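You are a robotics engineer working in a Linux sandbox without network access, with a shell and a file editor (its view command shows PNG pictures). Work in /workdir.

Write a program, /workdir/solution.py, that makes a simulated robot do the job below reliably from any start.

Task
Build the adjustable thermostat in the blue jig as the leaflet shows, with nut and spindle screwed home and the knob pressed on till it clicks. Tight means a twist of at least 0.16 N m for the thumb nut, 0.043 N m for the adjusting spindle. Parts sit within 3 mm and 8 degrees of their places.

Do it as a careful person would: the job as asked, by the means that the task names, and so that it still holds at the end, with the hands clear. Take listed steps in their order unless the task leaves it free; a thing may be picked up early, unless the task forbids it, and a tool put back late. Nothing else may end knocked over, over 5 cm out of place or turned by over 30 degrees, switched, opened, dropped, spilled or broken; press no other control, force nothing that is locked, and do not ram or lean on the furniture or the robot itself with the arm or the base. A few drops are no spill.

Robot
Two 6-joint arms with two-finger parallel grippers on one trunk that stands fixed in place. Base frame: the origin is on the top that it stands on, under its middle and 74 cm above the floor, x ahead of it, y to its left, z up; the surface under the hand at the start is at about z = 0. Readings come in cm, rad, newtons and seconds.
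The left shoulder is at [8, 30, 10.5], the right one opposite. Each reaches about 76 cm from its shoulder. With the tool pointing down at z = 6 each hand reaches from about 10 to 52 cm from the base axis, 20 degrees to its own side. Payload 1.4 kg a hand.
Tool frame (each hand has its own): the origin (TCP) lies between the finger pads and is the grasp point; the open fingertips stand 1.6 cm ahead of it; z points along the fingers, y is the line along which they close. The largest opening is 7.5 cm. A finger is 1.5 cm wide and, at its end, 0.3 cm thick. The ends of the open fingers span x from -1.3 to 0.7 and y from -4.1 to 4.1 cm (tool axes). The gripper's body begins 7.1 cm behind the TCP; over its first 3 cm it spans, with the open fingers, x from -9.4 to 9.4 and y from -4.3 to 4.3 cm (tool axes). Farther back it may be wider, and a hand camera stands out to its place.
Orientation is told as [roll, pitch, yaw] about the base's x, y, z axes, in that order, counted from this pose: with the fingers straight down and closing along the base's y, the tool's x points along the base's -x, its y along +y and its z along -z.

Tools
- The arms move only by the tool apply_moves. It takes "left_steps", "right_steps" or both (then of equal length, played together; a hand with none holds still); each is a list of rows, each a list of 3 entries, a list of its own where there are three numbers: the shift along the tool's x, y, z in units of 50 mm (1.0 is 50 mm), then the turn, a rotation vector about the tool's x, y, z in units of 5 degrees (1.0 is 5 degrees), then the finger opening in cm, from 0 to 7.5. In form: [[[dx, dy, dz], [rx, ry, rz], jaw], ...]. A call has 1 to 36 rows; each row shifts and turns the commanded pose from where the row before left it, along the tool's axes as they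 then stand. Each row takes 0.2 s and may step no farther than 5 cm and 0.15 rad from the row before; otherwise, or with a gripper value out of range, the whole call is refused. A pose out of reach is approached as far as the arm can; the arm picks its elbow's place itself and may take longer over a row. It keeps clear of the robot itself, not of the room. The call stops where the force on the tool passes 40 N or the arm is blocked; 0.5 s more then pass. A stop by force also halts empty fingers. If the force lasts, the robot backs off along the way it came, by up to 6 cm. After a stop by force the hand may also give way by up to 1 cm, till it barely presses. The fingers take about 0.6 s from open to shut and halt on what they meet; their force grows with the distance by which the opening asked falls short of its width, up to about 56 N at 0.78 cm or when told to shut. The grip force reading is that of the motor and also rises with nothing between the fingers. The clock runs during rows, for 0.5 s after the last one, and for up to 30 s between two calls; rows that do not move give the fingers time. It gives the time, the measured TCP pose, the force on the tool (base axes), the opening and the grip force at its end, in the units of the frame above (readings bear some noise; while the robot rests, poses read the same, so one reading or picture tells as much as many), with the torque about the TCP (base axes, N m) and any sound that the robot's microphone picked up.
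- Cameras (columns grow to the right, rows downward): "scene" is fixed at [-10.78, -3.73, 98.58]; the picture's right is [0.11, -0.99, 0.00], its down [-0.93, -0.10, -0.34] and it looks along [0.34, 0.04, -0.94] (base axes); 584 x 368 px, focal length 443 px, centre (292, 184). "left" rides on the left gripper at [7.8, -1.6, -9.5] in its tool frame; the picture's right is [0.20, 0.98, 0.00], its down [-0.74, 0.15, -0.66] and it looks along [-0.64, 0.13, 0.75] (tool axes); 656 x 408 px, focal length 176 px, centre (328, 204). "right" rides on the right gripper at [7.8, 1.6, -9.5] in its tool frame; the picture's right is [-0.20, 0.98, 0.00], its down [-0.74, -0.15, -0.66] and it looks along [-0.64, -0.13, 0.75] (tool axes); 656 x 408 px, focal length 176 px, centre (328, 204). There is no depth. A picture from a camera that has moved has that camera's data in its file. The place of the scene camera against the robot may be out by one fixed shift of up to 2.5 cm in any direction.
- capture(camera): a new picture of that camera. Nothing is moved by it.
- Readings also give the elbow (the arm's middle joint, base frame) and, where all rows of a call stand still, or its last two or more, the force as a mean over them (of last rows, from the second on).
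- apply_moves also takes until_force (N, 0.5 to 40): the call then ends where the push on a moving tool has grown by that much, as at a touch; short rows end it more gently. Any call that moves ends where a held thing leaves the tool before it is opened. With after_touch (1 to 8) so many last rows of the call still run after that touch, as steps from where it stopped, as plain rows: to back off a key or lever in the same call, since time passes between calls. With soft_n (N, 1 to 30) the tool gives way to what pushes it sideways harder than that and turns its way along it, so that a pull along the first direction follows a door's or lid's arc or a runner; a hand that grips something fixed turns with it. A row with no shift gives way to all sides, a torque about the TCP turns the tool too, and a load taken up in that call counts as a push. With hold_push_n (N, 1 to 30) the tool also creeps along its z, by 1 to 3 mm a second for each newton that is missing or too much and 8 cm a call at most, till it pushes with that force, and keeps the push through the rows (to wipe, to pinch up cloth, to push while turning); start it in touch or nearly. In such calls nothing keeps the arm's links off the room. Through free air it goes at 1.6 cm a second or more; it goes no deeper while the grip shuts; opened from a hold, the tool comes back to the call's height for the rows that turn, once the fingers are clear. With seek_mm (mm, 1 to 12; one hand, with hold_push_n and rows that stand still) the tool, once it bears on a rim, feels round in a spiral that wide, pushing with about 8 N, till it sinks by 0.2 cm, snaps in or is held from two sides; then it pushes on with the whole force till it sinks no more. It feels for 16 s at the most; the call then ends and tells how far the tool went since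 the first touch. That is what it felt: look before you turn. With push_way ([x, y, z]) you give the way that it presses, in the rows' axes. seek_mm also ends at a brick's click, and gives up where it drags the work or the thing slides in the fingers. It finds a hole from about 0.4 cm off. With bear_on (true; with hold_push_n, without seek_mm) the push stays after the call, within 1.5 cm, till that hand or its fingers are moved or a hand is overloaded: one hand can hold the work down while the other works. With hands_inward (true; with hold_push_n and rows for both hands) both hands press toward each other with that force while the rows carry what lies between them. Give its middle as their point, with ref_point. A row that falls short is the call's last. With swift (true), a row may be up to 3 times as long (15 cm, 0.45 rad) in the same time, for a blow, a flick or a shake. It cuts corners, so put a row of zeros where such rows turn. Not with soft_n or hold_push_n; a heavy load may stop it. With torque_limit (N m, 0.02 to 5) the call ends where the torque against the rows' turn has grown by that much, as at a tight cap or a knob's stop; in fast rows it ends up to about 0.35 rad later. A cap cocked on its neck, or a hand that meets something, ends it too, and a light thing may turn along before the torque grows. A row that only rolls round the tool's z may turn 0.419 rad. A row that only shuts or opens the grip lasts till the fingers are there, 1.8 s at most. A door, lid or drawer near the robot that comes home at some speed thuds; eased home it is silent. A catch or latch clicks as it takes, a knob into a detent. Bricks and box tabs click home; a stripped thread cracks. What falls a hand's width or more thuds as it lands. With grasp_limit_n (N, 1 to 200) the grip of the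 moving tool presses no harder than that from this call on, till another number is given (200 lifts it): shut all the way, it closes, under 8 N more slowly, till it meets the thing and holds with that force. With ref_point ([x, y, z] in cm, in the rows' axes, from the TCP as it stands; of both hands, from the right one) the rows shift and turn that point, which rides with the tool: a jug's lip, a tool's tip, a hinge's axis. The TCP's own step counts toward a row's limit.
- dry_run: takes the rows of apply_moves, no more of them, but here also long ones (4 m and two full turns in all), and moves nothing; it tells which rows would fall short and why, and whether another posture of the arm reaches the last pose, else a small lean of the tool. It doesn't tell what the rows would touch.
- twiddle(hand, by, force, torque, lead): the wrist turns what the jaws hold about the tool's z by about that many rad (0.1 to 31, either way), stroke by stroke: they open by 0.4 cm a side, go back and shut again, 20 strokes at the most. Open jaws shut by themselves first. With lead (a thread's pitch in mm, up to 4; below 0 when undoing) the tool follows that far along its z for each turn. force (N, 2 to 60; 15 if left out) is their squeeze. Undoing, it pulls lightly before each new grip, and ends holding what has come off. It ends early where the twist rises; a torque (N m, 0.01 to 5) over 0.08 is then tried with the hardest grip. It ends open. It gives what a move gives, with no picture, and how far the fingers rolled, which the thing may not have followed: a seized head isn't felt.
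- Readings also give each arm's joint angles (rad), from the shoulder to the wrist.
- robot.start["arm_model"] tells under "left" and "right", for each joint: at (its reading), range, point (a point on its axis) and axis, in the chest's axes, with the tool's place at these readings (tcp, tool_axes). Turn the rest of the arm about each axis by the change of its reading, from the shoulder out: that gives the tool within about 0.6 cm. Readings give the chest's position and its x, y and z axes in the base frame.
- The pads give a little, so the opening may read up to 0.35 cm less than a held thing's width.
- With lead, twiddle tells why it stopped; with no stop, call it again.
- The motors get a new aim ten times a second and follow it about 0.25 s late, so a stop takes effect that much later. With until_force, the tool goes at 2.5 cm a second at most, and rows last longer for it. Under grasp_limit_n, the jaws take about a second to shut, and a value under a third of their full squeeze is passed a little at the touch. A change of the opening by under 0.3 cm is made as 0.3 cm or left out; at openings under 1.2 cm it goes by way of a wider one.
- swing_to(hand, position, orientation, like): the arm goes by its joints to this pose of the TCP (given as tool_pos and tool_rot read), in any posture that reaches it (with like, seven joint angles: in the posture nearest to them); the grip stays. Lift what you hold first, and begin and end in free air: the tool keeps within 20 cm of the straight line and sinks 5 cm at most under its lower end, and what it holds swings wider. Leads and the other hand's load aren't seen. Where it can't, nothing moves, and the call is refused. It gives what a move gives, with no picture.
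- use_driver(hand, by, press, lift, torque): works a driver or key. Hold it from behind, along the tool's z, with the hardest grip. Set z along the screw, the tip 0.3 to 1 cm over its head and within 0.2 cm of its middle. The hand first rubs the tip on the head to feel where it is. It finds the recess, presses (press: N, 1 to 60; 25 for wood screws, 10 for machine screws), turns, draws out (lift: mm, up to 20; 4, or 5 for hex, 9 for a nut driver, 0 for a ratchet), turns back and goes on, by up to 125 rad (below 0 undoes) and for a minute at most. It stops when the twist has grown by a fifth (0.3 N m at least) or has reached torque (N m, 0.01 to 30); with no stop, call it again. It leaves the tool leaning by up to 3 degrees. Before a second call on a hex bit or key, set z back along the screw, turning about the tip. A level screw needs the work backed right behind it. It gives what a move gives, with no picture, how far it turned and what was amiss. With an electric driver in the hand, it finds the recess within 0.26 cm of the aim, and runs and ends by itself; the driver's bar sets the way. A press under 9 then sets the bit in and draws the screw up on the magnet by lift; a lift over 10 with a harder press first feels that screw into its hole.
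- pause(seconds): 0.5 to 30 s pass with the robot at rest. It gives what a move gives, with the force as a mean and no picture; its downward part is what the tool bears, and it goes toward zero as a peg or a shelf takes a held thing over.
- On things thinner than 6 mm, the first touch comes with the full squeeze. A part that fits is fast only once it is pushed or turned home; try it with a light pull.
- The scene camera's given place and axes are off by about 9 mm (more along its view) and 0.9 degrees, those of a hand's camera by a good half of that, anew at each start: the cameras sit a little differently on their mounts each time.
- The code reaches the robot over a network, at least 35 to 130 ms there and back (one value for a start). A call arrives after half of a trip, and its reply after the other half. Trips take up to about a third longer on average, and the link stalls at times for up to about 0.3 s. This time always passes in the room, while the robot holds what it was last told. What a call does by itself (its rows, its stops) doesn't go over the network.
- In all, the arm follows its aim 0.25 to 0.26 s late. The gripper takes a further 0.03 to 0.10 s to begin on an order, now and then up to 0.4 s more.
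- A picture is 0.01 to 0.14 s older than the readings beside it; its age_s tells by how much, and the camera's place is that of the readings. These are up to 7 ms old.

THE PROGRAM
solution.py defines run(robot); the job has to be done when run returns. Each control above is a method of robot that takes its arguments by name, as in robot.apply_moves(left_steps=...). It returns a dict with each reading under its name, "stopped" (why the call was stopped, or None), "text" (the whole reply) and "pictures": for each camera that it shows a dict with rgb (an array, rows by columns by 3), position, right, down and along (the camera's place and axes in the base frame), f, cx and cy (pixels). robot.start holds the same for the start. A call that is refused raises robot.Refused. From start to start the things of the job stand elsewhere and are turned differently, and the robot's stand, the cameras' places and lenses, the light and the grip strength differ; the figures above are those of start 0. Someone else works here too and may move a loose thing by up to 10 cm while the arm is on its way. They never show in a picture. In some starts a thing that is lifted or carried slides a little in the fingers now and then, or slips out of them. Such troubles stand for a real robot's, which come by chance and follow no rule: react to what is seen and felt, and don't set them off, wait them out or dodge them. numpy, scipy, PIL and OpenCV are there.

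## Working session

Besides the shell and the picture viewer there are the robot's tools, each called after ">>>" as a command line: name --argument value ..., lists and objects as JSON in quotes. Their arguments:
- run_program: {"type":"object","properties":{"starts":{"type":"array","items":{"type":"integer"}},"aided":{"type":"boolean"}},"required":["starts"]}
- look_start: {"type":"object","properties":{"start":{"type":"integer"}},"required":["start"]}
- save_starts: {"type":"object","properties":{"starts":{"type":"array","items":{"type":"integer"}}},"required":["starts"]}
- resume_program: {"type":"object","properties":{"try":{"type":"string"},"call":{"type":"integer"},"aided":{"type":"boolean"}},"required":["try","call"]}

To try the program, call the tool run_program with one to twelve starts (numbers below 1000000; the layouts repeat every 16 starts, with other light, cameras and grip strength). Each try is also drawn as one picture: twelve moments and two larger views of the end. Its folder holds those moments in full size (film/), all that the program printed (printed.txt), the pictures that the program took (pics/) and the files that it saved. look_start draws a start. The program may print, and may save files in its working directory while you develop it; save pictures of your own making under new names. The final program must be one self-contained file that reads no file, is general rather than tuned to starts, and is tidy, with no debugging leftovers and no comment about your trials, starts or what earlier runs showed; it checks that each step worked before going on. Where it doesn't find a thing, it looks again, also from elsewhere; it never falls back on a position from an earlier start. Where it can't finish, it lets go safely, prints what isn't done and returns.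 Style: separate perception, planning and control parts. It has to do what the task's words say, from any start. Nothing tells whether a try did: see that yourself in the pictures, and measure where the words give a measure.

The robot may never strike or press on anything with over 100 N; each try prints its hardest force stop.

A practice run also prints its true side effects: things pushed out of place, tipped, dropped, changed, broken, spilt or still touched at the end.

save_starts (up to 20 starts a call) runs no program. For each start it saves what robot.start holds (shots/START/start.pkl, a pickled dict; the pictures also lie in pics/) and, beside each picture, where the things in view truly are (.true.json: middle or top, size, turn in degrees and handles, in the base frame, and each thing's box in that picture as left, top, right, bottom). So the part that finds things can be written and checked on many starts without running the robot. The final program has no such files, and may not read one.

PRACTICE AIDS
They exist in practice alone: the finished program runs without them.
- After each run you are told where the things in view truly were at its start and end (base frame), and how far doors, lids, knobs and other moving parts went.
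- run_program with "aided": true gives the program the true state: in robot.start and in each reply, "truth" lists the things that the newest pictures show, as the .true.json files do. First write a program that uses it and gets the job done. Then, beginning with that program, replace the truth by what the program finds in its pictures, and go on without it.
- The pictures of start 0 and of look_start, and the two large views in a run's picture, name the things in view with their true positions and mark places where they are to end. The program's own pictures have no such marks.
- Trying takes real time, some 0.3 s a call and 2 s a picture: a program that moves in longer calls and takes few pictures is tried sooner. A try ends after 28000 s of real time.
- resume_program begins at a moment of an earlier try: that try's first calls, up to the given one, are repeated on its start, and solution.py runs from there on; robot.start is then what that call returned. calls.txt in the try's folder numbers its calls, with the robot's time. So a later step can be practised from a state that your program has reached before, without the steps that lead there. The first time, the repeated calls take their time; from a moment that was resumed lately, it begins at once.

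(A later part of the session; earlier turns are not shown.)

```bash
cd /workdir && cat src/i_job.py
```

```text
from h_plan import *
# =============================================================================
# Planning: the job, step by step
# =============================================================================

# Each part goes over or into the mouth of a guide.  Heights count from the bracket's foot: that of the
# part's seat, that at which it is let go, and that at which it is clear of everything.
Step = collections.namedtuple("Step", "name guide mouth seat release clear")
STUD, SLEEVE, SHAFT = (STUD_X, 0, STUD_TOP), (0, 0, 2.08), (0, 0, 4.68)
STEPS = (Step("bracket", "jig", (0, 0, 2.19), 0.0, 0.0, 0.3),
         Step("bimetal", "bracket", STUD, 0.5, 0.95, 4.2),
         Step("pin", "bimetal", (CUP_X, 0, CUP_TOP), 0.67, 0.84, 2.8),
         Step("tube", "bracket", STUD, 0.64, 1.4, 4.2),
         Step("spacer", "tube", SLEEVE, 0.62, 1.5, 4.2),
         Step("copper", "tube", SLEEVE, 1.24, 1.68, 4.2),
         Step("spacer", "tube", SLEEVE, 1.36, 1.85, 4.2),
         Step("brass", "tube", SLEEVE, 1.98, 2.35, 4.2),
         Step("spacer", "tube", SLEEVE, 2.1, 2.28, 4.2),
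         Step("bridge", "bracket", STUD, 2.76, 2.9, 4.2),
         Step("washer", "bracket", STUD, 2.94, 3.4, 4.2),
         Step("nut", "bracket", STUD, 3.58, 3.7, 4.2),
         Step("spindle", "bridge", (BUSH_X, 0, BUSH_TOP), 3.0, 3.05, 4.3),
         Step("ring", "spindle", SHAFT, 5.47, 6.05, 7.2),
         Step("knob", "spindle", SHAFT, 5.87, 6.7, 7.2))
YAW_AIM = {"bracket": 0.007, "bridge": 0.012, "bimetal": 0.012, "copper": 0.016, "brass": 0.016, "tube": 0.025}
TILT_AIM = {"tube": 0.025}      # along its guide, if not 0.045
SEEN_SEATED = {"washer": 0.43, "knob": 0.5}      # the share of its edges that shows a part on its seat, if not 0.62
IN_PLACE = np.array([0.3, 0.3, 0.3, 0.14, 0.14, 0.14])
OFF_SEAT = np.array([0.2, 0.2, 0.4, 0.2, 0.2, 0.15])      # how a part may hang on its guide
# Where a part that does not go on is aimed beside the mouth: x and y, and a turn in units of its yaw aim.
ASIDE = np.array([(-0.07, 0, 0), (0, 0, 1.5), (0.07, 0, 0), (0, 0, -1.5), (0, -0.06, 0), (0, 0.06, 0), (-0.12, 0, 0),
                  (0.12, 0, 0)])

# A thread's pitch, the height of its part when home, that of the fingertips over the part's foot, the grip,
# and the twist in N m to be read.  The grip slips before the thread can strip.
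Thread = collections.namedtuple("Thread", "pitch home bite grip twist")
THREADS = {"nut": Thread(0.08, 3.1, 0.5, 40.0, 0.22), "spindle": Thread(0.1, 2.48, 2.22, 26.0, 0.08)}
HOLD_DOWN = 6.0      # keeps the bracket in its pocket against the twist

OVERVIEWS = np.array([(0.45, -0.44, 1.33, 1.39, np.pi / 2, 1.72), (0.18, -0.37, 1.89, 1.42, np.pi / 2, 0.63),
                      (0.14, -0.53, 1.92, 1.39, np.pi / 2, -1.0), (-0.5, -0.44, 1.5, 1.39, np.pi / 2, 0.0)])
# The searches for a part gone astray: how far around, the score that will do, and whether it may have fallen over.
SEARCHES = ((13.0, LIKELY + 0.1, False), (100.0, LIKELY, False), (100.0, LIKELY, True), (20.0, LIKELY - 0.1, True))
GRIP_FORCE = 20.0
ROUGH = np.array([0.12, 0.12, 0.15, 0.03, 0.03, 0.03])
GRIPPING = np.array([0.06, 0.03, 0.05, 0.015, 0.025, 0.025])


class Mishap(Setback):
    """The load has to be gripped anew."""


class Failure(Exception):
    """The job cannot be finished."""


def slack(part, shift, angle):
    """How a part may be off in the fingers; a slim one's lean gets less play, as the fingers' shadow misleads about it."""
    return spread(shift, np.multiply(angle, (0.5, 0.3, 1) if part.name in ("pin", "tube") else 1))


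class Job:
    def __init__(self, robot):
        self.scene = Scene(robot)
        self.rig, self.belief, self.planner = self.scene.rig, self.scene.belief, Planner(self.scene)
        self.stack, self.seats, self.last_seen, self.fallen = [], {}, {}, set()
        self.source, self.asides, self.twists = None, ASIDE, collections.defaultdict(list)

    # ---- getting about ----

    def go(self, arm, posture):
        for margin in ROUTE_MARGIN * np.array([1.0, 1.0, 0.6, 0.3]):
            route = self.planner.route(arm, posture, margin=margin)
            with contextlib.suppress(Balk):
                if route:
                    return arm.glide(route)
                way_out = self.planner.way_out(arm)
                if way_out is not None:
                    arm.glide([way_out], pace=1.5)
        raise Setback(f"there is no clear way for the {arm.side} arm")

    def park(self, *arms):
        for arm in sorted(arms, key=lambda arm: -arm.hand.place[2]):
            if np.abs(arm.q - PARKED).max() > 0.1:
                self.go(arm, PARKED)

    def go_over(self, arm, hand, heights):
        """Takes the hand to the first of these heights over the pose that is in easy reach."""
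        postures, margins = arm.posture(np.array([raised(hand, height) for height in heights]))
        self.go(arm, postures[np.argmax(np.minimum(margins, 0.06))])

    def go_and_see(self, arm, sights, distances, elevations, **wishes):
        """Takes the arm's camera to where it sees these points, if it can."""
        for _ in range(2):
            route = self.planner.viewpoint(arm, sights, distances, elevations, **wishes)
            with contextlib.suppress(Balk):
                if route:
                    arm.glide(route)
                    return True
        return False

    def view_anew(self, arm, sights, views):
        """A close view of these points from another side than the views so far."""
        sides = unit([(view.camera.place - sights.mean(0)) * [1, 1, 0] for view in views])
        with contextlib.suppress(Setback):
            self.park(self.rig.other(arm))
        self.go_and_see(arm, sights, (8, 13), (0.3, 0.9),
                        merit=lambda towards: -((towards @ sides.T) ** 2).mean(1) - 0.5 * (towards @ sides.T).max(1))
        return self.scene.frozen_views(arm)

    def views_around(self, sights, count):
        """So many close views of these points, from different sides."""
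        arm = self.arms_by_distance(sights.mean(0))[-1]
        views = self.scene.frozen_views(arm)
        for _ in range(count):
            views += self.view_anew(arm, sights, views)
        return views[1:]

    def arms_by_distance(self, place):
        """Both arms, the one that stands nearer to the place last."""
        return sorted(self.rig.arms, key=lambda arm: -np.linalg.norm(arm.foot.place - place))

    def rise(self, arm, height):
        """Lifts the hand straight up, at first in fine steps."""
        start = arm.hand.world
        for lift in (0.35, 0.8):
            arm.settle(arm.hand, raised(start, lift), np.array([0.06, 0.06, 0.2, 0.03, 0.03, 0.03]), 2)
        postures, margins = arm.posture(np.array([raised(start, lift) for lift in np.linspace(0.8, height, 6)]))
        arm.glide([arm.q + postures[max(0, (margins > 0.04).sum() - 1)] - postures[0]], pace=1.0)

    def servo(self, arm, frame, goal, tolerance, watchers, tries=4):
        """Moves and looks in turn till the frame is seen to be at the goal."""
        for _ in range(tries):
            arm.settle(frame, goal(), tolerance)
            self.scene.look(*watchers)
            if (np.abs(miss_of(frame, goal())) < 1.4 * tolerance).all():
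                return True
        return False

    # ---- getting to know the table ----

    def calibrate(self, arm):
        """Measures the camera's mount with the fingers held up against the wall."""
        arm.relax()
        arm.glide([arm.q - 0.35 * SHOULDER, PARKED])
        for roll in (0.0, 0.5, -0.5):
            arm.glide([PARKED + roll * WRIST_ROLL])
            fitted = 0
            for gap in (MAX_GAP, 4.0, 1.3):
                arm.open(gap)
                fitted += self.scene.fit_fingers(arm)
            if fitted > 1:
                return
        raise Setback(f"the {arm.side} camera does not show its fingers")

    def set_up(self):
        for arm in self.rig.arms:
            self.calibrate(arm)
        views = []
        for swing, least_match in ((0.0, 0.8), (-0.2, 0.72), (0.15, 0.64), (-0.1, 0.56)):
            for arm in self.rig.arms:
                for posture in OVERVIEWS:
                    arm.glide([posture + swing * BASE_YAW])
                    views.append(self.scene.keep_view(arm))
                arm.glide([PARKED])
            if self.scene.find_scenery(views, least_match):
                return
        raise Setback("the jig, the board and the rack are not to be seen")

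    def open_table(self, radius=46.0):
        """The cells around the work in which a part may lie within reach."""
        feet, middle = [arm.foot for arm in self.rig.arms], self.scene.fixtures["jig"].place - (0, 8, 0)
        in_reach = np.any([around(foot.place, 54.0) for foot in feet], axis=0) & around(middle, radius)
        standing = footprint([*feet, self.scene.trunk]) | grown(footprint(self.scene.leaflets), 1.5)
        return in_reach & (CELLS[..., 0] > -3) & (CELLS[..., 0] < FAR_EDGE) & ~standing

    def survey(self, area, sharpness, distances, elevations):
        """Takes stills till they show the area with so many pixels to the cm, as far as the arms get."""
        stills, points, lacking = [], at_level(CELLS, 1.0), area.copy()
        (left, right), across, few = self.rig.arms, CELLS[..., 1], min(10 / CELL ** 2, 0.2 * area.sum())
        for arm, share in ((left, across > -4), (right, across < 12), (left, across > -12)):
            while (lacking & share).any():
                crowd = cv2.GaussianBlur(np.float32(lacking & share), (0, 0), 5 / CELL) * (lacking & share)
                middle = CELLS[np.unravel_index(crowd.argmax(), crowd.shape)]
                sights = points[lacking & around(middle, 12.0)]
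                if len(sights) <= few:
                    break
                share = share & ~around(middle, 6.0)
                self.park(self.rig.other(arm))
                if self.go_and_see(arm, sights[::len(sights) // 40 + 1], distances, elevations):
                    stills.append(self.scene.still(arm))
                    lacking &= stills[-1].sample(points)[1] < sharpness
        return stills

    def find_parts(self, names, area, least_score, fallen=False):
        """Looks for these parts in the area, and more closely where it is in doubt."""
        self.park(*self.rig.arms)
        known = self.scene.to_strangers
        self.scene.to_strangers = known * ~area
        try:
            stills = self.survey(area, 6.0, (18, 27), (0.9, 1.4))
        finally:
            self.scene.to_strangers = known
        visits = np.zeros(area.shape)
        for tries_left in range(5, -1, -1):
            results = [(name, *self.scene.identify(stills, name, area, least_score, fallen))
                       for name in sorted(names, key=BY_SIZE.index)]
            if not self.stack and len(names) > 1:
                self.scene.note_strangers(stills)
            names, unsure = [], []
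            for name, part, doubts in results:
                spots = [around(carry(where, SHAPES[name].middle), 2.0) for where in doubts]
                spots = [spot for spot in spots if visits[spot].sum() < 1.2 * spot.sum()]
                names, unsure = names + [name] * bool(spots), unsure + [part] * bool(spots)
                for spot in spots if tries_left else ():
                    stills += self.survey(spot, 8.0, (13, 18), (0.75, 1.15))
                    visits += spot
            for part in filter(None, unsure):
                self.scene.parts.remove(part)
                self.last_seen.setdefault(part.name, part.middle)

    def take_stock(self):
        self.find_parts([step.name for step in STEPS], self.open_table(40.0), LIKELY)

    def is_missing(self, name):
        return sum(part.name == name for part in self.scene.parts) < sum(step.name == name for step in STEPS)

    def lose(self, part, fallen=True):
        """Notes that the part is no longer where it was believed to be, and whether it may have fallen over."""
        self.scene.parts.remove(part)
        self.last_seen[part.name] = part.middle
        if fallen:
            self.fallen.add(part.name)

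    def search(self, name, radius, least_score):
        """Looks for a part that has gone astray around the place where it was last."""
        count, middle = len(self.scene.parts), self.last_seen.get(name, self.foot[:3, 3])
        self.find_parts([name], self.open_table() & around(middle, radius), least_score, name in self.fallen)
        return self.scene.parts[-1] if len(self.scene.parts) > count else None

    def search_guide(self, step):
        """Looks closely whether a part that was last seen over its guide has fallen onto it."""
        seat, shape = self.on_guide(step, step.seat), SHAPES[step.name]
        if np.linalg.norm((self.last_seen.get(step.name, np.inf) - carry(seat, shape.middle))[:2]) > 2.5:
            return None
        views = self.views_around(carry(seat, shape.edges[::len(shape.edges) // 20, :3]), 3)
        span, enough = max(step.clear - step.seat - 0.5, 0.5), 0.56 if step.name == "knob" else 0.66
        return self.scene.find_hanging(views, step.name, seat, span, self.bearer(step), enough)

    def search_bridge(self):
        """Looks closely for the washer on the bridge, against which it has no tint of its own."""
        bridge = next(part for part in self.stack if part.name == "bridge")
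        spots = [(x, y, 0.19) for x, y in itertools.product(np.arange(0, 4.6, 0.07), np.arange(-0.84, 0.9, 0.07))
                 if not 0.1 < np.hypot(x, y) < 0.93 and np.hypot(x - BUSH_X, y) > 1.33]
        poses = np.array([bridge.world @ pose(spot) for spot in spots])
        return self.scene.find_lying(self.views_around(poses[::40, :3, 3], 3), "washer", poses, self.stack[0])

    def locate(self, step):
        """The step's loose part that is nearest to the work; a missing one is searched for, farther and farther."""
        name = step.name
        for radius, least_score, fallen in SEARCHES:
            if not self.is_missing(name):
                break
            if fallen:
                self.fallen.add(name)
            if not (self.search_guide(step) or self.search(name, radius, least_score)) and name == "washer":
                self.search_bridge()
        loose = [part for part in self.scene.parts if part.name == name and part not in self.stack]
        if not loose:
            raise Failure(f"the {name} is nowhere to be seen")
        return min(loose, key=lambda part: np.linalg.norm(part.place - self.foot[:3, 3]))

    # ---- places in the thermostat ----

    def guide(self, step):
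        return next(thing for thing in (self.scene.fixtures["jig"], *self.stack) if thing.name == step.guide)

    def bearer(self, step):
        """The thing with which the step's part moves once it is on its guide."""
        return self.guide(step) if step.name in ("bracket", "pin") else self.stack[0]

    @property
    def foot(self):
        """The pose of the bracket, or of its place in the jig."""
< truncated lines 285-410 >
...   sideways, tilt = (0.035, 0.045) if height > entry - 0.5 else (0.06, TILT_AIM.get(part.name, 0.045))
            tolerance = np.array([sideways, sideways, 0.07, tilt, tilt, 1.3 * YAW_AIM.get(part.name, 0.1)])
            arm.settle(part, goal(height), tolerance, 4)
            self.loosen(part)
            self.scene.look(*watchers)
            if self.height_of(part) > self.highest(step, height):
                return False
        return True

    def thread_on(self, arm, step, spin):
        """Brings the load over the guide and down along it; gives the arms that watch."""
        part, entry, yaw, aside = arm.load, self.mouth(step)[2], YAW_AIM.get(step.name, 0.1), np.zeros(3)

        def goal(height):
            return self.on_guide(step, height) @ pose((*aside[:2], 0), aside[2] * yaw * (step.name not in ROUND)) @ spin

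        def hand_at(height):
            return goal(height) @ inverse(part.local)
        self.go_over(arm, hand_at(step.clear), (2.5, 1.8, 1.2))
        rim = carry(self.on_guide(step, entry), [(0.5 * np.cos(a), 0.5 * np.sin(a), z) for a in QUARTERS for z in (-0.3, 0.3)])
        low = part.shape.edges[part.shape.edges[:, 2] < 0.65, :3]
        sights = np.vstack([rim, carry(goal(entry + 0.2), low[::len(low) // 12])])
        watchers = self.watch(arm, sights, [hand_at(entry + 0.2), hand_at(step.release)])
        self.scene.look(*watchers)
        rough, fine = np.array([0.07, 0.07, 0.1, 0.018, 0.018, yaw]), np.array([0.025, 0.025, 0.07, 0.035, 0.035, yaw])
        self.servo(arm, part, lambda: goal(step.clear + 0.8), rough, watchers, 1)
        self.check_load(arm, watchers)
        for height in np.arange(step.clear + 0.3, entry + 0.5, -0.9):
            self.servo(arm, part, lambda: goal(height), rough, watchers, 2)
        for _ in range(7):
            for tries in (2, 4):
                if self.servo(arm, part, lambda: goal(entry + 0.16), fine, watchers, tries):
                    break
                if self.height_of(part) > entry + 0.6:
                    raise Mishap(f"something is in the way of the {part.name}")
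            if self.lower(arm, step, goal, watchers):
                return watchers
            self.servo(arm, part, lambda: goal(entry + 0.5), rough, watchers, 1)
            self.loosen(part)
            self.check_load(arm, watchers)
            if part.name in BLADES and step.seat + arm.overreach + 0.06 > self.highest(step, step.release):
                raise Mishap(f"the {part.name} has slid too far up between the fingers")
            aside, self.asides = self.asides[0], np.roll(self.asides, -1, 0)
        raise Setback(f"the {part.name} does not go onto the {step.guide}")

    def mount(self, arm, step, spin):
        """Threads the load on, after a setback anew with the other hand looking from elsewhere."""
        for tries_left in (2, 1, 0):
            try:
                return self.thread_on(arm, step, spin)
            except Setback as setback:
                if isinstance(setback, Mishap) or arm.gap < 0.12 or not tries_left:
                    raise
                print(f"Trying again to thread the {step.name} on: {setback}.")
            self.park(self.rig.other(arm))
            if self.height_of(arm.load) < step.clear + 0.5:
                self.rise(arm, step.clear + 1.5 - self.height_of(arm.load))

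    def press_home(self, arm, step, spin, watchers):
        """Pushes the load on, harder and harder; tells whether it has clicked."""
        part, sounds = arm.load, self.rig.sounds
        sounds.clear()
        arm.shut(200.0)
        for force in [*range(4, 37, 3)] * 2:
            hand = self.on_guide(step, max(self.height_of(part), step.seat + 0.1) - 0.05) @ spin @ inverse(part.local)
            with contextlib.suppress(Setback):
                arm.push(part.place, force, arm.posture(hand)[0])
            self.loosen(part)
            self.scene.look(*watchers)
            if any("snap" in sound or "click" in sound for sound in sounds):
                arm.relax()
                return True
        arm.relax()
        return False

    def wind(self, arm, thread, commands, stride):
        """Turns the grip along the commands, till two of the last readings are well over the idle twist."""
        twists, row = self.twists[thread], 1
        while row < len(commands):
            twists.append(arm.trace(commands[row:row + stride]))
            rises, row = np.array(twists[-4:]) - np.median(twists), row + stride
            if (rises > thread.twist).sum() > 1 and rises[-1] > 0.5 * thread.twist:
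                return True
            if rises[-1] > 0.5 * thread.twist:
                stride = 1
        return False

    def screw_home(self, part, step):
        thread, width = THREADS[part.name], CONTACTS[part.name][0][3]

        def hand(lift=0.0):
            return self.on_guide(step, self.height_of(part) + thread.bite + TIP + lift) @ pose(rotation=TOOL_DOWN)
        arm, turns = self.planner.stroke(hand())
        tip, top = Frame(pose(TIP * UP), arm.hand), part.shape.box[1, 2] - thread.bite
        self.park(self.rig.other(arm))
        arm.open(width + 1.2)
        self.go_over(arm, hand() @ turns[0], top + np.array([2.0, 1.5, 1.0]))
        for lift in np.arange(top + 0.5, 0.5, -1.0):
            self.servo(arm, tip, lambda: hand(lift) @ turns[0] @ tip.local, ROUGH, [arm], 2)
        for _ in range(20):
            if self.scene.look(arm).match(part, faint=True) < 0.42:
                raise Setback(f"the {part.name} is not where it was")
            self.servo(arm, tip, lambda: hand() @ turns[0] @ tip.local, GRIPPING * [1, 1.3, 2, 1.7, 1, 4], [arm])
            to_go = self.height_of(part) - thread.home
            arm.shut(thread.grip)
            sinks = np.linspace(0, 0.6 * thread.pitch, len(turns))
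            postures = arm.posture(np.array([hand(-sink) @ turned for sink, turned in zip(sinks, turns)]))[0]
            commands = arm.led(postures) + arm.yielding(postures, part.place, HOLD_DOWN)
            tight = self.wind(arm, thread, commands, 2 if to_go < 0.16 else 4 if to_go < 0.3 else 8)
            arm.trace([arm.q - SAG])
            arm.open(width + 1.2)
            to_go = max(to_go - 0.4 * thread.pitch, -0.05)
            self.scene.rest(part, self.on_guide(step, thread.home + to_go), 0.03, 0, self.stack[0])
            self.belief.widen(part, spread((0, 0, 0.1), (0.02, 0.02, 0)))
            self.loosen(part)
            self.scene.look(arm)
            if tight and self.height_of(part) < thread.home + 0.2:
                self.rise(arm, top + 1.5)
                return True
            row = np.abs(postures[:, 5] - arm.q[5]).argmin()
            arm.trace(arm.led(arm.posture(hand(0.1) @ turns[max(row, 1)::-1])[0]))
            arm.relax()
        raise Setback(f"the {part.name} does not come tight")

    # ---- the steps ----

    def examine(self, part, seat, views, arm, least_extra):
        """Measures a part near its seat, from more sides if the views will not do; tells how well it shows."""
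        enough = SEEN_SEATED.get(part.name, 0.62)
        sights = carry(seat, part.shape.edges[::len(part.shape.edges) // 20, :3])
        for extra in range(4):
            if extra:
                views = views + self.view_anew(arm, sights, views)
            fit = self.scene.measure(part, seat, views)
            plain = fit.match(part, faint=True) > enough and fit.seen(part, faint=True) > (100 if part.name == "pin" else 50)
            if plain and extra >= least_extra:
                break
        lead = 15 + 0.12 * fit.seen(part, faint=True)
        return self.scene.relocate(part, views, fit, pose(part.middle), OFF_SEAT, lead).match(part, faint=True) / enough

    def is_askew(self, part, step):
        miss = twist_between(self.on_guide(step, step.seat), part.world)
        yaw = 0.0 if part.name in (*ROUND, "tube") else miss[5] / (0.055 if part.name == "bimetal" else 0.09)
        return np.abs([*miss[:3] / 0.27, tilt_of(inverse(self.foot) @ part.world) / 0.11, yaw]).max() > 1

    def check_seat(self, part, step, watchers=None):
        """Makes sure that the part sits in its place, looking closer if it seems not to; if not, it counts as loose again."""
        watchers = watchers or self.arms_by_distance(part.place)
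        for seat, least_extra in ((part.world, 0), (self.on_guide(step, step.seat), 3)):
            shown = self.examine(part, seat, self.scene.frozen_views(*watchers), watchers[-1], least_extra)
            if shown < 0.9:
                self.lose(part)
                if self.search(part.name, 13.0, LIKELY + 0.1):
                    raise Setback(f"the {part.name} has not stayed on its seat")
                if shown < 0.7:
                    raise Setback(f"the {part.name} is not to be seen on its seat")
                self.scene.parts.append(part)
            if not self.is_askew(part, step):
                self.stack.append(part)
                return self.note_seat(part)
        raise Setback(f"the {part.name} sits askew")

    def fit_part(self, step):
        """Takes the step's part to its seat, by way of the table if one grip will not do; tells whether it is there."""
        part = self.locate(step)
        goal, rise = self.on_guide(step, step.release), max(step.clear, STUD_TOP) + 1.0 - step.release
        self.park(*self.rig.arms)
        way, direct = self.planner.move_for(part, goal, rise)
        if part.parent and step.name != "knob" and not (way and self.is_askew(part, step)):
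            self.check_seat(part, step)
            return True
        if not way:
            if part.parent is None:
                self.lose(part, fallen=False)
            raise Setback(f"no grip takes the {part.name} to its seat")
        arm, spin = way.arm, inverse(goal) @ way.goal
        self.pick(part, way)
        if not direct:
            self.set_down(arm, way.goal)
            return False
        watchers = self.mount(arm, step, spin)
        loose = step.name == "knob" and not self.press_home(arm, step, spin, watchers)
        self.let_go(arm, self.on_guide(step, step.seat) @ spin, 0.04, self.bearer(step))
        with contextlib.suppress(Setback):
            self.rise(arm, rise + 0.5)
        if loose:
            raise Setback("the knob does not click")
        self.check_seat(part, step, watchers)
        return True

    def straighten(self, strip, step):
        """Swings the strip about the stud into line by closing the fingers to the width of its cup."""
        self.park(*self.rig.arms)
        way = self.planner.pinch(strip, self.on_guide(step, step.seat))
        if not way:
            raise Setback("there is no room for the hand")
        way.arm.open(2.6)
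        self.go_over(way.arm, way.goal @ way.hold, (4.5, 3.5))
        self.scene.look(way.arm)
        self.reach_down(way.arm, lambda: self.on_guide(step, step.seat) @ way.hold)
        for gap in (1.6, 0.8, 0.8, 0.8, 1.4, 2.2):
            way.arm.open(gap)
        self.scene.rest(strip, self.on_guide(step, step.seat), 0.03, 0.025, strip.parent)
        self.rise(way.arm, 4.5)

    def check_pin(self):
        """Makes sure that the pin still stands in its cup, or sets it in anew; tells how far out of line it is."""
        strip, pin, step = self.stack[1], next(part for part in self.stack if part.name == "pin"), STEPS[2]
        sights = carry(strip.world, list(itertools.product((CUP_X - 1.5, CUP_X + 0.5), (-0.6, 0.6), (0, 1))))
        self.scene.find_swing(strip, self.views_around(sights, 2))
        self.stack.remove(pin)
        try:
            self.check_seat(pin, step)
        except Setback as setback:
            print(f"Setting the pin in anew: {setback}.")
            self.carry_out(step)
        return abs(carry(inverse(self.foot), self.stack[-1].middle)[1])

    def keep_pin(self):
        """Sees to it that the bimetal, which swings at the least touch, holds the pin in line."""
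        for allowed in (0.16, 0.21, 0.26, np.inf):
            if self.check_pin() < allowed:
                return
            try:
                self.straighten(self.stack[1], STEPS[1])
            except Setback as setback:
                print(f"The bimetal was not straightened: {setback}.")
                self.free_hands()

    def free_hands(self):
        """Puts back what a hand still holds, and lifts the hands clear of the work."""
        for arm in self.rig.arms:
            with contextlib.suppress(Setback):
                if arm.load and arm.gap > 0.12:
                    self.rise(arm, 4.5)
                    self.park(self.rig.other(arm))
                    spot = next(self.planner.free_spots(arm.load, np.eye(4), arm.load.place))
                    self.set_down(arm, pose((*spot[:2, 3], 0), yaw_of(arm.load.world)) if self.source is None else self.source)
            if arm.load:
                self.lose(arm.load)
                arm.load = None
            with contextlib.suppress(Setback):
                if not arm.jaw:
                    arm.open(arm.gap + 0.7)
                if arm.hand.place[2] < 12:
                    self.rise(arm, 4.5)

    def persist(self, what, action):
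        """Repeats an action till it works, freeing the hands after each setback."""
        self.planner.whim, self.asides = 0.0, ASIDE
        for _ in range(12):
            try:
                if action():
                    return
            except Setback as setback:
                print(f"Trying again to {what}: {setback}.")
                self.planner.whim += 0.15
                self.free_hands()
        raise Failure(f"it was not possible to {what}")

    def carry_out(self, step):
        if step.name == "brass":      # the last moment at which the cup and the pin can be got at
            self.keep_pin()
        self.persist(f"fit the {step.name}", lambda: self.fit_part(step))
        if step.name in THREADS:
            self.persist(f"screw the {step.name} home", lambda: self.screw_home(self.stack[-1], step))
            self.note_seat(self.stack[-1])

    def shifted(self):
        """The names of the parts that have been seen to leave their seats since they were fitted."""
        return [part.name for part in self.stack if (np.abs(twist_between(self.seats[part], self.in_jig(part))) > IN_PLACE).any()]

    def withdraw(self):
        self.free_hands()
        for arm in self.rig.arms * 2:
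            with contextlib.suppress(Setback):
                self.park(arm)


def run(robot):
    job, steps = Job(robot), list(STEPS)
    try:
        job.set_up()
        job.take_stock()
        while steps:
            job.carry_out(steps[0])
            steps.pop(0)
        shifted = ", ".join(job.shifted())
        print(f"All parts are fitted, but not in place any more: {shifted}." if shifted else "The thermostat is built.")
    except (Setback, Failure) as reason:
        print(f"Stopped, as {reason}. Not done: {', '.join(step.name for step in steps)}.")
    job.withdraw()
```

```bash
cd /workdir && sed -n 283,412p src/i_job.py
```

```text
    def foot(self):
        """The pose of the bracket, or of its place in the jig."""
        return self.stack[0].world if self.stack else self.scene.fixtures["jig"].world @ pose(JIG_FLOOR * UP)

    def mouth(self, step):
        """Where the guide's mouth is, in the bracket's axes."""
        return carry(inverse(self.foot) @ self.guide(step).world, step.mouth)

    def on_guide(self, step, height):
        """The pose of the step's part at this height."""
        return self.foot @ pose((*self.mouth(step)[:2], height))

    def in_jig(self, part):
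        return inverse(self.scene.fixtures["jig"].world) @ part.world

    def note_seat(self, part):
        """Notes where a fitted part is to stay: as it is, on the jig's middle line."""
        self.seats[part] = pose((0, -self.in_jig(part)[1, 3], 0)) @ self.in_jig(part)

    def height_of(self, part):
        return carry(inverse(self.foot), part.place)[2]

    # ---- handling ----

    def reach_down(self, arm, hand):
        """Takes the open hand down to the pose that `hand` gives."""
        tip = Frame(pose(TIP * UP), arm.hand)
        for height, tolerance in ((1.6, ROUGH), (0.7, ROUGH * [1, 0.5, 1, 1, 1, 1]), (0.0, GRIPPING)):
            self.servo(arm, tip, lambda: raised(hand() @ tip.local, height), tolerance, [arm], 3)

    def pick(self, part, way):
        arm, threaded = way.arm, part.parent is not None
        arm.open(way.width + SPARE_GAP)
        self.go_over(arm, part.world @ way.hold, (4.0, 3.0, 2.0))
        self.belief.widen(part, spread((0.1, 0.1, 0), 0), np.eye(3))
        if not threaded and self.scene.shown(self.scene.look(arm), part) < 0.45:
            self.lose(part, fallen=False)
            raise Setback(f"the {part.name} is not where it was")
        self.reach_down(arm, lambda: part.world @ way.hold)
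        arm.shut(GRIP_FORCE)
        if abs(arm.gap - way.width + 0.1) > min(0.3, 0.45 * way.width):
            self.lose(part)
            raise Setback(f"the fingers missed the {part.name}")
        on_work = (np.abs(carry(inverse(self.foot), part.place)[:2]) < (4.0, 1.2)).all()
        self.source = None if on_work else part.world
        self.take(arm, part, way.hold)
        self.scene.look(arm)
        if on_work and self.stack:
            self.draw_off(arm, threaded)
        self.rise(arm, 3.0)

    def draw_off(self, arm, threaded):
        """Lifts the load off the thermostat little by little, a threaded one level; stops if the rest comes along."""
        part, start, shown = arm.load, arm.load.world, self.scene.look(arm).match(*self.stack, faint=True)
        place, axis, tilt = start[:3, 3], unit(np.cross(start[:3, 2], UP)), threaded * tilt_of(start)
        path = [pose(place, turn(angle * axis) @ start[:3, :3]) for angle in np.linspace(0, tilt, int(tilt / 0.07) + 2)]
        path += [raised(path[-1], lift) for lift in np.arange(0.4, max(STUD_TOP - self.height_of(part), 0.5) + 0.6, 0.5)]
        tolerance = np.array([0.05, 0.05, 0.1, 0.03, 0.03, 0.03])
        for where in path[1:]:
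            arm.settle(part, where, tolerance, 4)
            if self.scene.look(arm).match(*self.stack, faint=True) < 0.75 * shown:
                arm.settle(part, pose(place, where[:3, :3]), tolerance)
                self.let_go(arm, part.world, 0.1)
                self.lose(part)
                raise Setback(f"the {part.name} does not come off by itself")

    def take(self, arm, part, hold):
        """Notes that the part is in the hand, which has squared it up between the pads."""
        twist = twist_between(hold, inverse(part.world) @ arm.hand.world) * [1, 0, 1, 1, 1, 0]
        part.parent, part.local, arm.load = arm.hand, inverse(hold @ pose(twist[:3], twist[3:])), part
        self.belief.reset(part, slack(part, (0.08, 0.02, 0.06), (0.03, 0.03, 0.015)), arm.hand.world[:3, :3])

    def check_load(self, arm, watchers):
        """Measures anew how the load sits in the fingers."""
        part = arm.load
        self.belief.widen(part, slack(part, (0.03, 0.01, 0.03), (0.01, 0.015, 0.005)), arm.hand.world[:3, :3])
        fit = self.scene.look(*watchers, wary=True)
        if arm.gap < 0.12 or (fit.seen(part, faint=True) > 60 and fit.match(part, faint=True) < 0.42):
            raise Mishap(f"the {part.name} is not in the fingers as it was")

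    def set_down(self, arm, goal):
        """Lays the load down at this pose, from which it may topple."""
        part = arm.load
        self.go_over(arm, goal @ inverse(part.local), (3.0, 2.0))
        with contextlib.suppress(Mishap):
            self.check_load(arm, [arm])
        for height in (1.2, 0.5, 0.05):
            self.servo(arm, part, lambda: raised(goal, height), np.array([0.05, 0.05, 0.07, 0.04, 0.04, 0.08]), [arm], 2)
        props = [thing for thing in self.scene.things if thing is not part]
        topples = rise_between(part.shape, goal, draped(part.shape, goal, props)) > 0.12
        self.let_go(arm, raised(part.world, goal[2, 3] - part.place[2]), 0.15, spare=2.5 if topples else 0.7)
        if topples:
            self.lose(part)
        self.rise(arm, 3.0 + part.shape.box[1, 2] / 2)
        self.scene.look(arm)

    def let_go(self, arm, where, doubt, parent=None, spare=0.7):
        arm.open(arm.gap + spare)
        self.scene.rest(arm.load, where, doubt, doubt, parent)
        self.belief.widen(arm.load, spread((0, 0, 0.05), (0.02, 0.02, 0)))
        arm.load = None

    def watch(self, arm, sights, hands):
        """Brings the other hand's camera to where it sees these points from the side, while the arm works."""
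        other, along = self.rig.other(arm), unit((arm.camera.place - sights.mean(0)) * [1, 1, 0])
        for distances in ((10, 22), (20, 32)):
            if self.go_and_see(other, sights, distances, (0.12, 0.9), company=hands,
                               merit=lambda towards: -0.8 * (towards @ along) ** 2 - 0.4 * towards[:, 2]):
                return [arm, other]
        return [arm]

    def loosen(self, part):
        """Allows for what a touch may have shifted."""
        self.belief.widen(part, slack(part, 0.02, 0.01))
        for thing in self.stack:
            play = 0.03 if thing.name == "tube" else 0.02 if thing is self.stack[-1] else 0.005
            self.belief.widen(thing, spread((0.015, 0.015, 0.004), (0.006, 0.004, play * (thing.name not in ROUND))))

    def highest(self, step, height):
        """How high a part that is aimed at this height may stop and still count as being on its guide."""
        return np.clip(self.mouth(step)[2] - 0.3, height + 0.17, height + 0.4)

    def lower(self, arm, step, goal, watchers):
        """Takes the load from just over the guide's mouth down to where it is let go; tells whether it got there."""
        part, entry = arm.load, self.mouth(step)[2]
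        rest = entry - 0.3 - step.release
        for height in np.linspace(entry - 0.3, step.release, int(rest / 0.9 + 1.8)) if rest > 0.15 else [step.release]:
            sideways, tilt = (0.035, 0.045) if height > entry - 0.5 else (0.06, TILT_AIM.get(part.name, 0.045))
            tolerance = np.array([sideways, sideways, 0.07, tilt, tilt, 1.3 * YAW_AIM.get(part.name, 0.1)])
            arm.settle(part, goal(height), tolerance, 4)
```

```bash
cd /workdir && grep -n -E "DRAWOFF|MOVED|TEXT|Trying|DROP" runs/051_start75/log.txt | cut -c1-260 | head -70
```

```text
303:[1090 623s] DROPPED spacer 2.92 [0.03 0.04 0.  ]
304:[1090 623s] SAY Trying again to fit the spacer: test.
336:[1249 693s] MOVED tube [ 27.6  -1.9   3.6 179.    0. ] -> [  27.5   -1.9    3.6 -180.     0. ]
338:[1250 694s] DRAWOFF 0.88/449 T[27.5, -4.0, 4.0] -90/0 z[1.9, 6.1] T[27.5, -1.8, 4.6] 24/16 z[3.9, 5.3]
341:[1252 697s] DRAWOFF 0.85/449 T[27.5, -4.0, 4.0] -90/0 z[1.9, 6.1] T[27.5, -1.8, 4.7] 25/14 z[4.0, 5.3]
344:[1256 701s] DRAWOFF 0.85/458 T[27.5, -4.0, 4.0] -90/0 z[1.9, 6.1] T[27.5, -2.0, 4.7] 25/11 z[4.1, 5.3]
347:[1259 705s] DRAWOFF 0.85/467 T[27.5, -4.0, 4.0] -90/0 z[1.9, 6.1] T[27.5, -2.0, 4.7] 26/7 z[4.2, 5.2]
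350:[1262 709s] DRAWOFF 0.78/480 T[27.5, -4.0, 4.0] -89/0 z[1.9, 6.1] T[27.5, -2.0, 4.7] 25/3 z[4.3, 5.1]
353:[1265 712s] DRAWOFF 0.87/473 T[27.5, -4.0, 4.0] -90/0 z[1.9, 6.1] T[27.5, -2.0, 4.7] 25/1 z[4.4, 5.0]
356:[1270 717s] MOVED tube [  27.5   -1.9    3.6 -180.     0. ] -> [ 27.5  -1.9   3.6 180.    0. ]
357:[1270 717s] DRAWOFF 0.89/475 T[27.5, -4.0, 4.0] -90/0 z[1.9, 6.1] T[27.5, -1.9, 4.9] 25/1 z[4.6, 5.2]
358:[1273 721s] TEXT apply_moves None ['left hand out of reach, approached as far as the arm can: row 1 (row 1: joint 4 at its end (1 is at the shoulder); short by 0.8 cm and 0.0 rad)', "left joints allow a turn about the tool's z of: [1.396, -0.175]"] ['left 
359:[1274 722s] SAY Trying again to fit the spacer: the left arm fell short.
366:[1281 728s] MOVED tube [ 27.5  -1.9   3.6 180.    0. ] -> [  27.5   -1.9    3.6 -180.     0. ]
388:[1443 786s] MOVED tube [  27.5   -1.9    3.6 -180.     0. ] -> [ 27.5  -1.9   3.6 180.    0. ]
395:[1463 814s] MOVED tube [ 27.5  -1.9   3.6 180.    0. ] -> [  27.5   -2.     3.6 -180.     0. ]
412:[1495 845s] MOVED tube [  27.5   -2.     3.6 -180.     0. ] -> [ 27.6  -1.9   3.6 180.    0. ]
417:[1505 868s] MOVED tube [ 27.6  -1.9   3.6 180.    0. ] -> [  27.6   -1.9    3.6 -180.     0. ]
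507:[2026 1090s] DROPPED spacer 5.00 [-0.08 -0.05  0.  ]
508:[2026 1090s] SAY Trying again to fit the spacer: test.
543:[2175 1173s] DRAWOFF 0.75/678 T[27.5, -4.0, 4.0] -90/0 z[1.9, 6.1] T[27.4, -2.1, 4.5] 37/38 z[3.5, 5.5]
546:[2177 1178s] MOVED tube [  27.6   -1.9    3.6 -180.     0. ] -> [ 27.6  -1.9   3.6 180.    0. ]
547:[2177 1178s] DRAWOFF 0.64/671 T[27.5, -4.0, 4.0] -90/0 z[1.9, 6.1] T[27.4, -2.0, 4.6] 36/35 z[3.6, 5.5]
550:[2181 1192s] DRAWOFF 0.78/673 T[27.6, -4.0, 4.0] -90/0 z[1.9, 6.1] T[27.5, -2.1, 4.6] 36/31 z[3.7, 5.5]
553:[2186 1210s] DRAWOFF 0.74/687 T[27.6, -4.0, 4.0] -90/0 z[1.9, 6.1] T[27.5, -2.0, 4.6] 35/27 z[3.8, 5.4]
556:[2190 1225s] MOVED tube [ 27.6  -1.9   3.6 180.    0. ] -> [ 27.6  -1.9   3.6 180.    2. ]
557:[2190 1225s] DRAWOFF 0.76/668 T[27.6, -4.0, 4.0] -90/0 z[1.9, 6.1] T[27.5, -2.0, 4.6] 35/23 z[3.8, 5.3]
560:[2192 1234s] DRAWOFF 0.69/642 T[27.5, -4.0, 4.0] -90/0 z[1.9, 6.1] T[27.5, -2.0, 4.6] 34/19 z[3.9, 5.2]
563:[2195 1246s] DRAWOFF 0.78/686 T[27.5, -4.0, 4.0] -90/0 z[1.9, 6.1] T[27.6, -2.0, 4.5] 34/15 z[3.9, 5.1]
566:[2198 1257s] MOVED tube [ 27.6  -1.9   3.6 180.    2. ] -> [ 27.6  -1.9   3.6 180.    0. ]
567:[2198 1257s] MOVED copper [ 27.5  -2.2   3.4 -89.    0. ] -> [ 27.6  -2.1   3.3 -91.    0. ]
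568:[2198 1257s] DRAWOFF 0.79/674 T[27.5, -4.0, 4.0] -90/0 z[1.9, 6.1] T[27.6, -2.0, 4.6] 34/11 z[4.0, 5.1]
571:[2202 1270s] DRAWOFF 0.78/670 T[27.6, -4.1, 4.0] -90/0 z[1.9, 6.1] T[27.6, -2.0, 4.5] 34/8 z[4.0, 4.9]
574:[2207 1286s] MOVED tube [ 27.6  -1.9   3.6 180.    0. ] -> [ 27.5  -2.    3.6 179.    2. ]
575:[2207 1286s] DRAWOFF 0.74/658 T[27.5, -4.0, 4.0] -90/0 z[1.9, 6.1] T[27.5, -2.0, 4.5] 34/8 z[4.1, 5.0]
576:[2208 1288s] TEXT apply_moves None ['right hand out of reach, approached as far as the arm can: row 2 (row 2: joint 4 at its end (1 is at the shoulder); short by 0.1 cm and 0.052 rad)', "right joints allow a turn about the tool's z of: [1.571, -0.175]"] ['
577:[2209 1289s] SAY Trying again to fit the spacer: the right arm fell short.
812:[2607 1468s] MOVED bracket [ 27.5  -4.    4.  -90.    0. ] -> [ 27.3  -4.2   4.2 -96.    6. ]
813:[2607 1468s] MOVED bimetal [ 27.5  -3.8   2.8 -91.    0. ] -> [ 27.3  -3.9   3.  -97.    6. ]
814:[2607 1468s] MOVED pin [27.5 -6.   3.2  0.   0. ] -> [23.6 -3.7  0.2  0.  90. ]
815:[2607 1468s] MOVED tube [ 27.5  -2.    3.6 179.    2. ] -> [ 27.6  -2.1   3.8 174.    6. ]
816:[2607 1468s] MOVED copper [ 27.6  -2.1   3.3 -91.    0. ] -> [ 27.6  -2.4   3.5 -93.    6. ]
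909:[2766 1696s] SAY Trying again to fit the pin: no grip takes the pin to its seat.
946:[2816 1775s] SAY Trying again to fit the pin: no grip takes the pin to its seat.
987:[2874 1869s] SAY Trying again to fit the pin: no grip takes the pin to its seat.
1024:[2928 1952s] SAY Trying again to fit the pin: no grip takes the pin to its seat.
1055:[2974 2021s] SAY Trying again to fit the pin: no grip takes the pin to its seat.
1083:[3012 2092s] SAY Trying again to fit the pin: no grip takes the pin to its seat.
1151:[3144 2248s] MOVED tube [ 27.6  -2.1   3.8 174.    6. ] -> [ 27.6  -2.    4.1 174.    6. ]
1152:[3144 2248s] MOVED copper [ 27.6  -2.4   3.5 -93.    6. ] -> [ 27.6  -2.3   3.8 -94.    7. ]
1155:[3150 2264s] MOVED bimetal [ 27.3  -3.9   3.  -97.    6. ] -> [ 27.4  -3.9   3.1 -93.    7. ]
1156:[3150 2264s] MOVED tube [ 27.6  -2.    4.1 174.    6. ] -> [ 27.6  -2.    4.1 178.    6. ]
1157:[3150 2264s] MOVED copper [ 27.6  -2.3   3.8 -94.    7. ] -> [ 27.6  -2.3   3.8 -90.    7. ]
1161:[3154 2270s] MOVED tube [ 27.6  -2.    4.1 178.    6. ] -> [ 27.6  -2.    3.8 177.    6. ]
1162:[3154 2270s] MOVED copper [ 27.6  -2.3   3.8 -90.    7. ] -> [ 27.6  -2.2   3.5 -89.    6. ]
1253:[3333 2484s] MOVED pin [23.6 -3.7  0.2  0.  90. ] -> [26.7 -5.8  3.2  0.  33. ]
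1260:[3341 2493s] MOVED bracket [ 27.3  -4.2   4.2 -96.    6. ] -> [ 27.3  -4.1   4.2 -96.    4. ]
1261:[3341 2493s] MOVED bimetal [ 27.4  -3.9   3.1 -93.    7. ] -> [ 27.4  -3.9   3.  -92.    4. ]
1262:[3341 2493s] MOVED tube [ 27.6  -2.    3.8 177.    6. ] -> [ 27.5  -2.    3.8 178.    4. ]
1263:[3341 2493s] MOVED copper [ 27.6  -2.2   3.5 -89.    6. ] -> [ 27.5  -2.2   3.6 -89.    4. ]
1264:[3341 2493s] MOVED pin [26.7 -5.8  3.2  0.  33. ] -> [26.7 -5.8  3.2  0.  23. ]
1269:[3351 2517s] MOVED bracket [ 27.3  -4.1   4.2 -96.    4. ] -> [ 27.3  -4.1   4.2 -97.    6. ]
1270:[3351 2517s] MOVED bimetal [ 27.4  -3.9   3.  -92.    4. ] -> [ 27.5  -3.9   3.  -89.    6. ]
1271:[3351 2517s] MOVED tube [ 27.5  -2.    3.8 178.    4. ] -> [ 27.5  -2.    3.8 179.    6. ]
1272:[3351 2517s] MOVED copper [ 27.5  -2.2   3.6 -89.    4. ] -> [ 27.6  -2.3   3.5 -89.    6. ]
1273:[3351 2517s] MOVED pin [26.7 -5.8  3.2  0.  23. ] -> [26.7 -5.9  3.2  0.   6. ]
```

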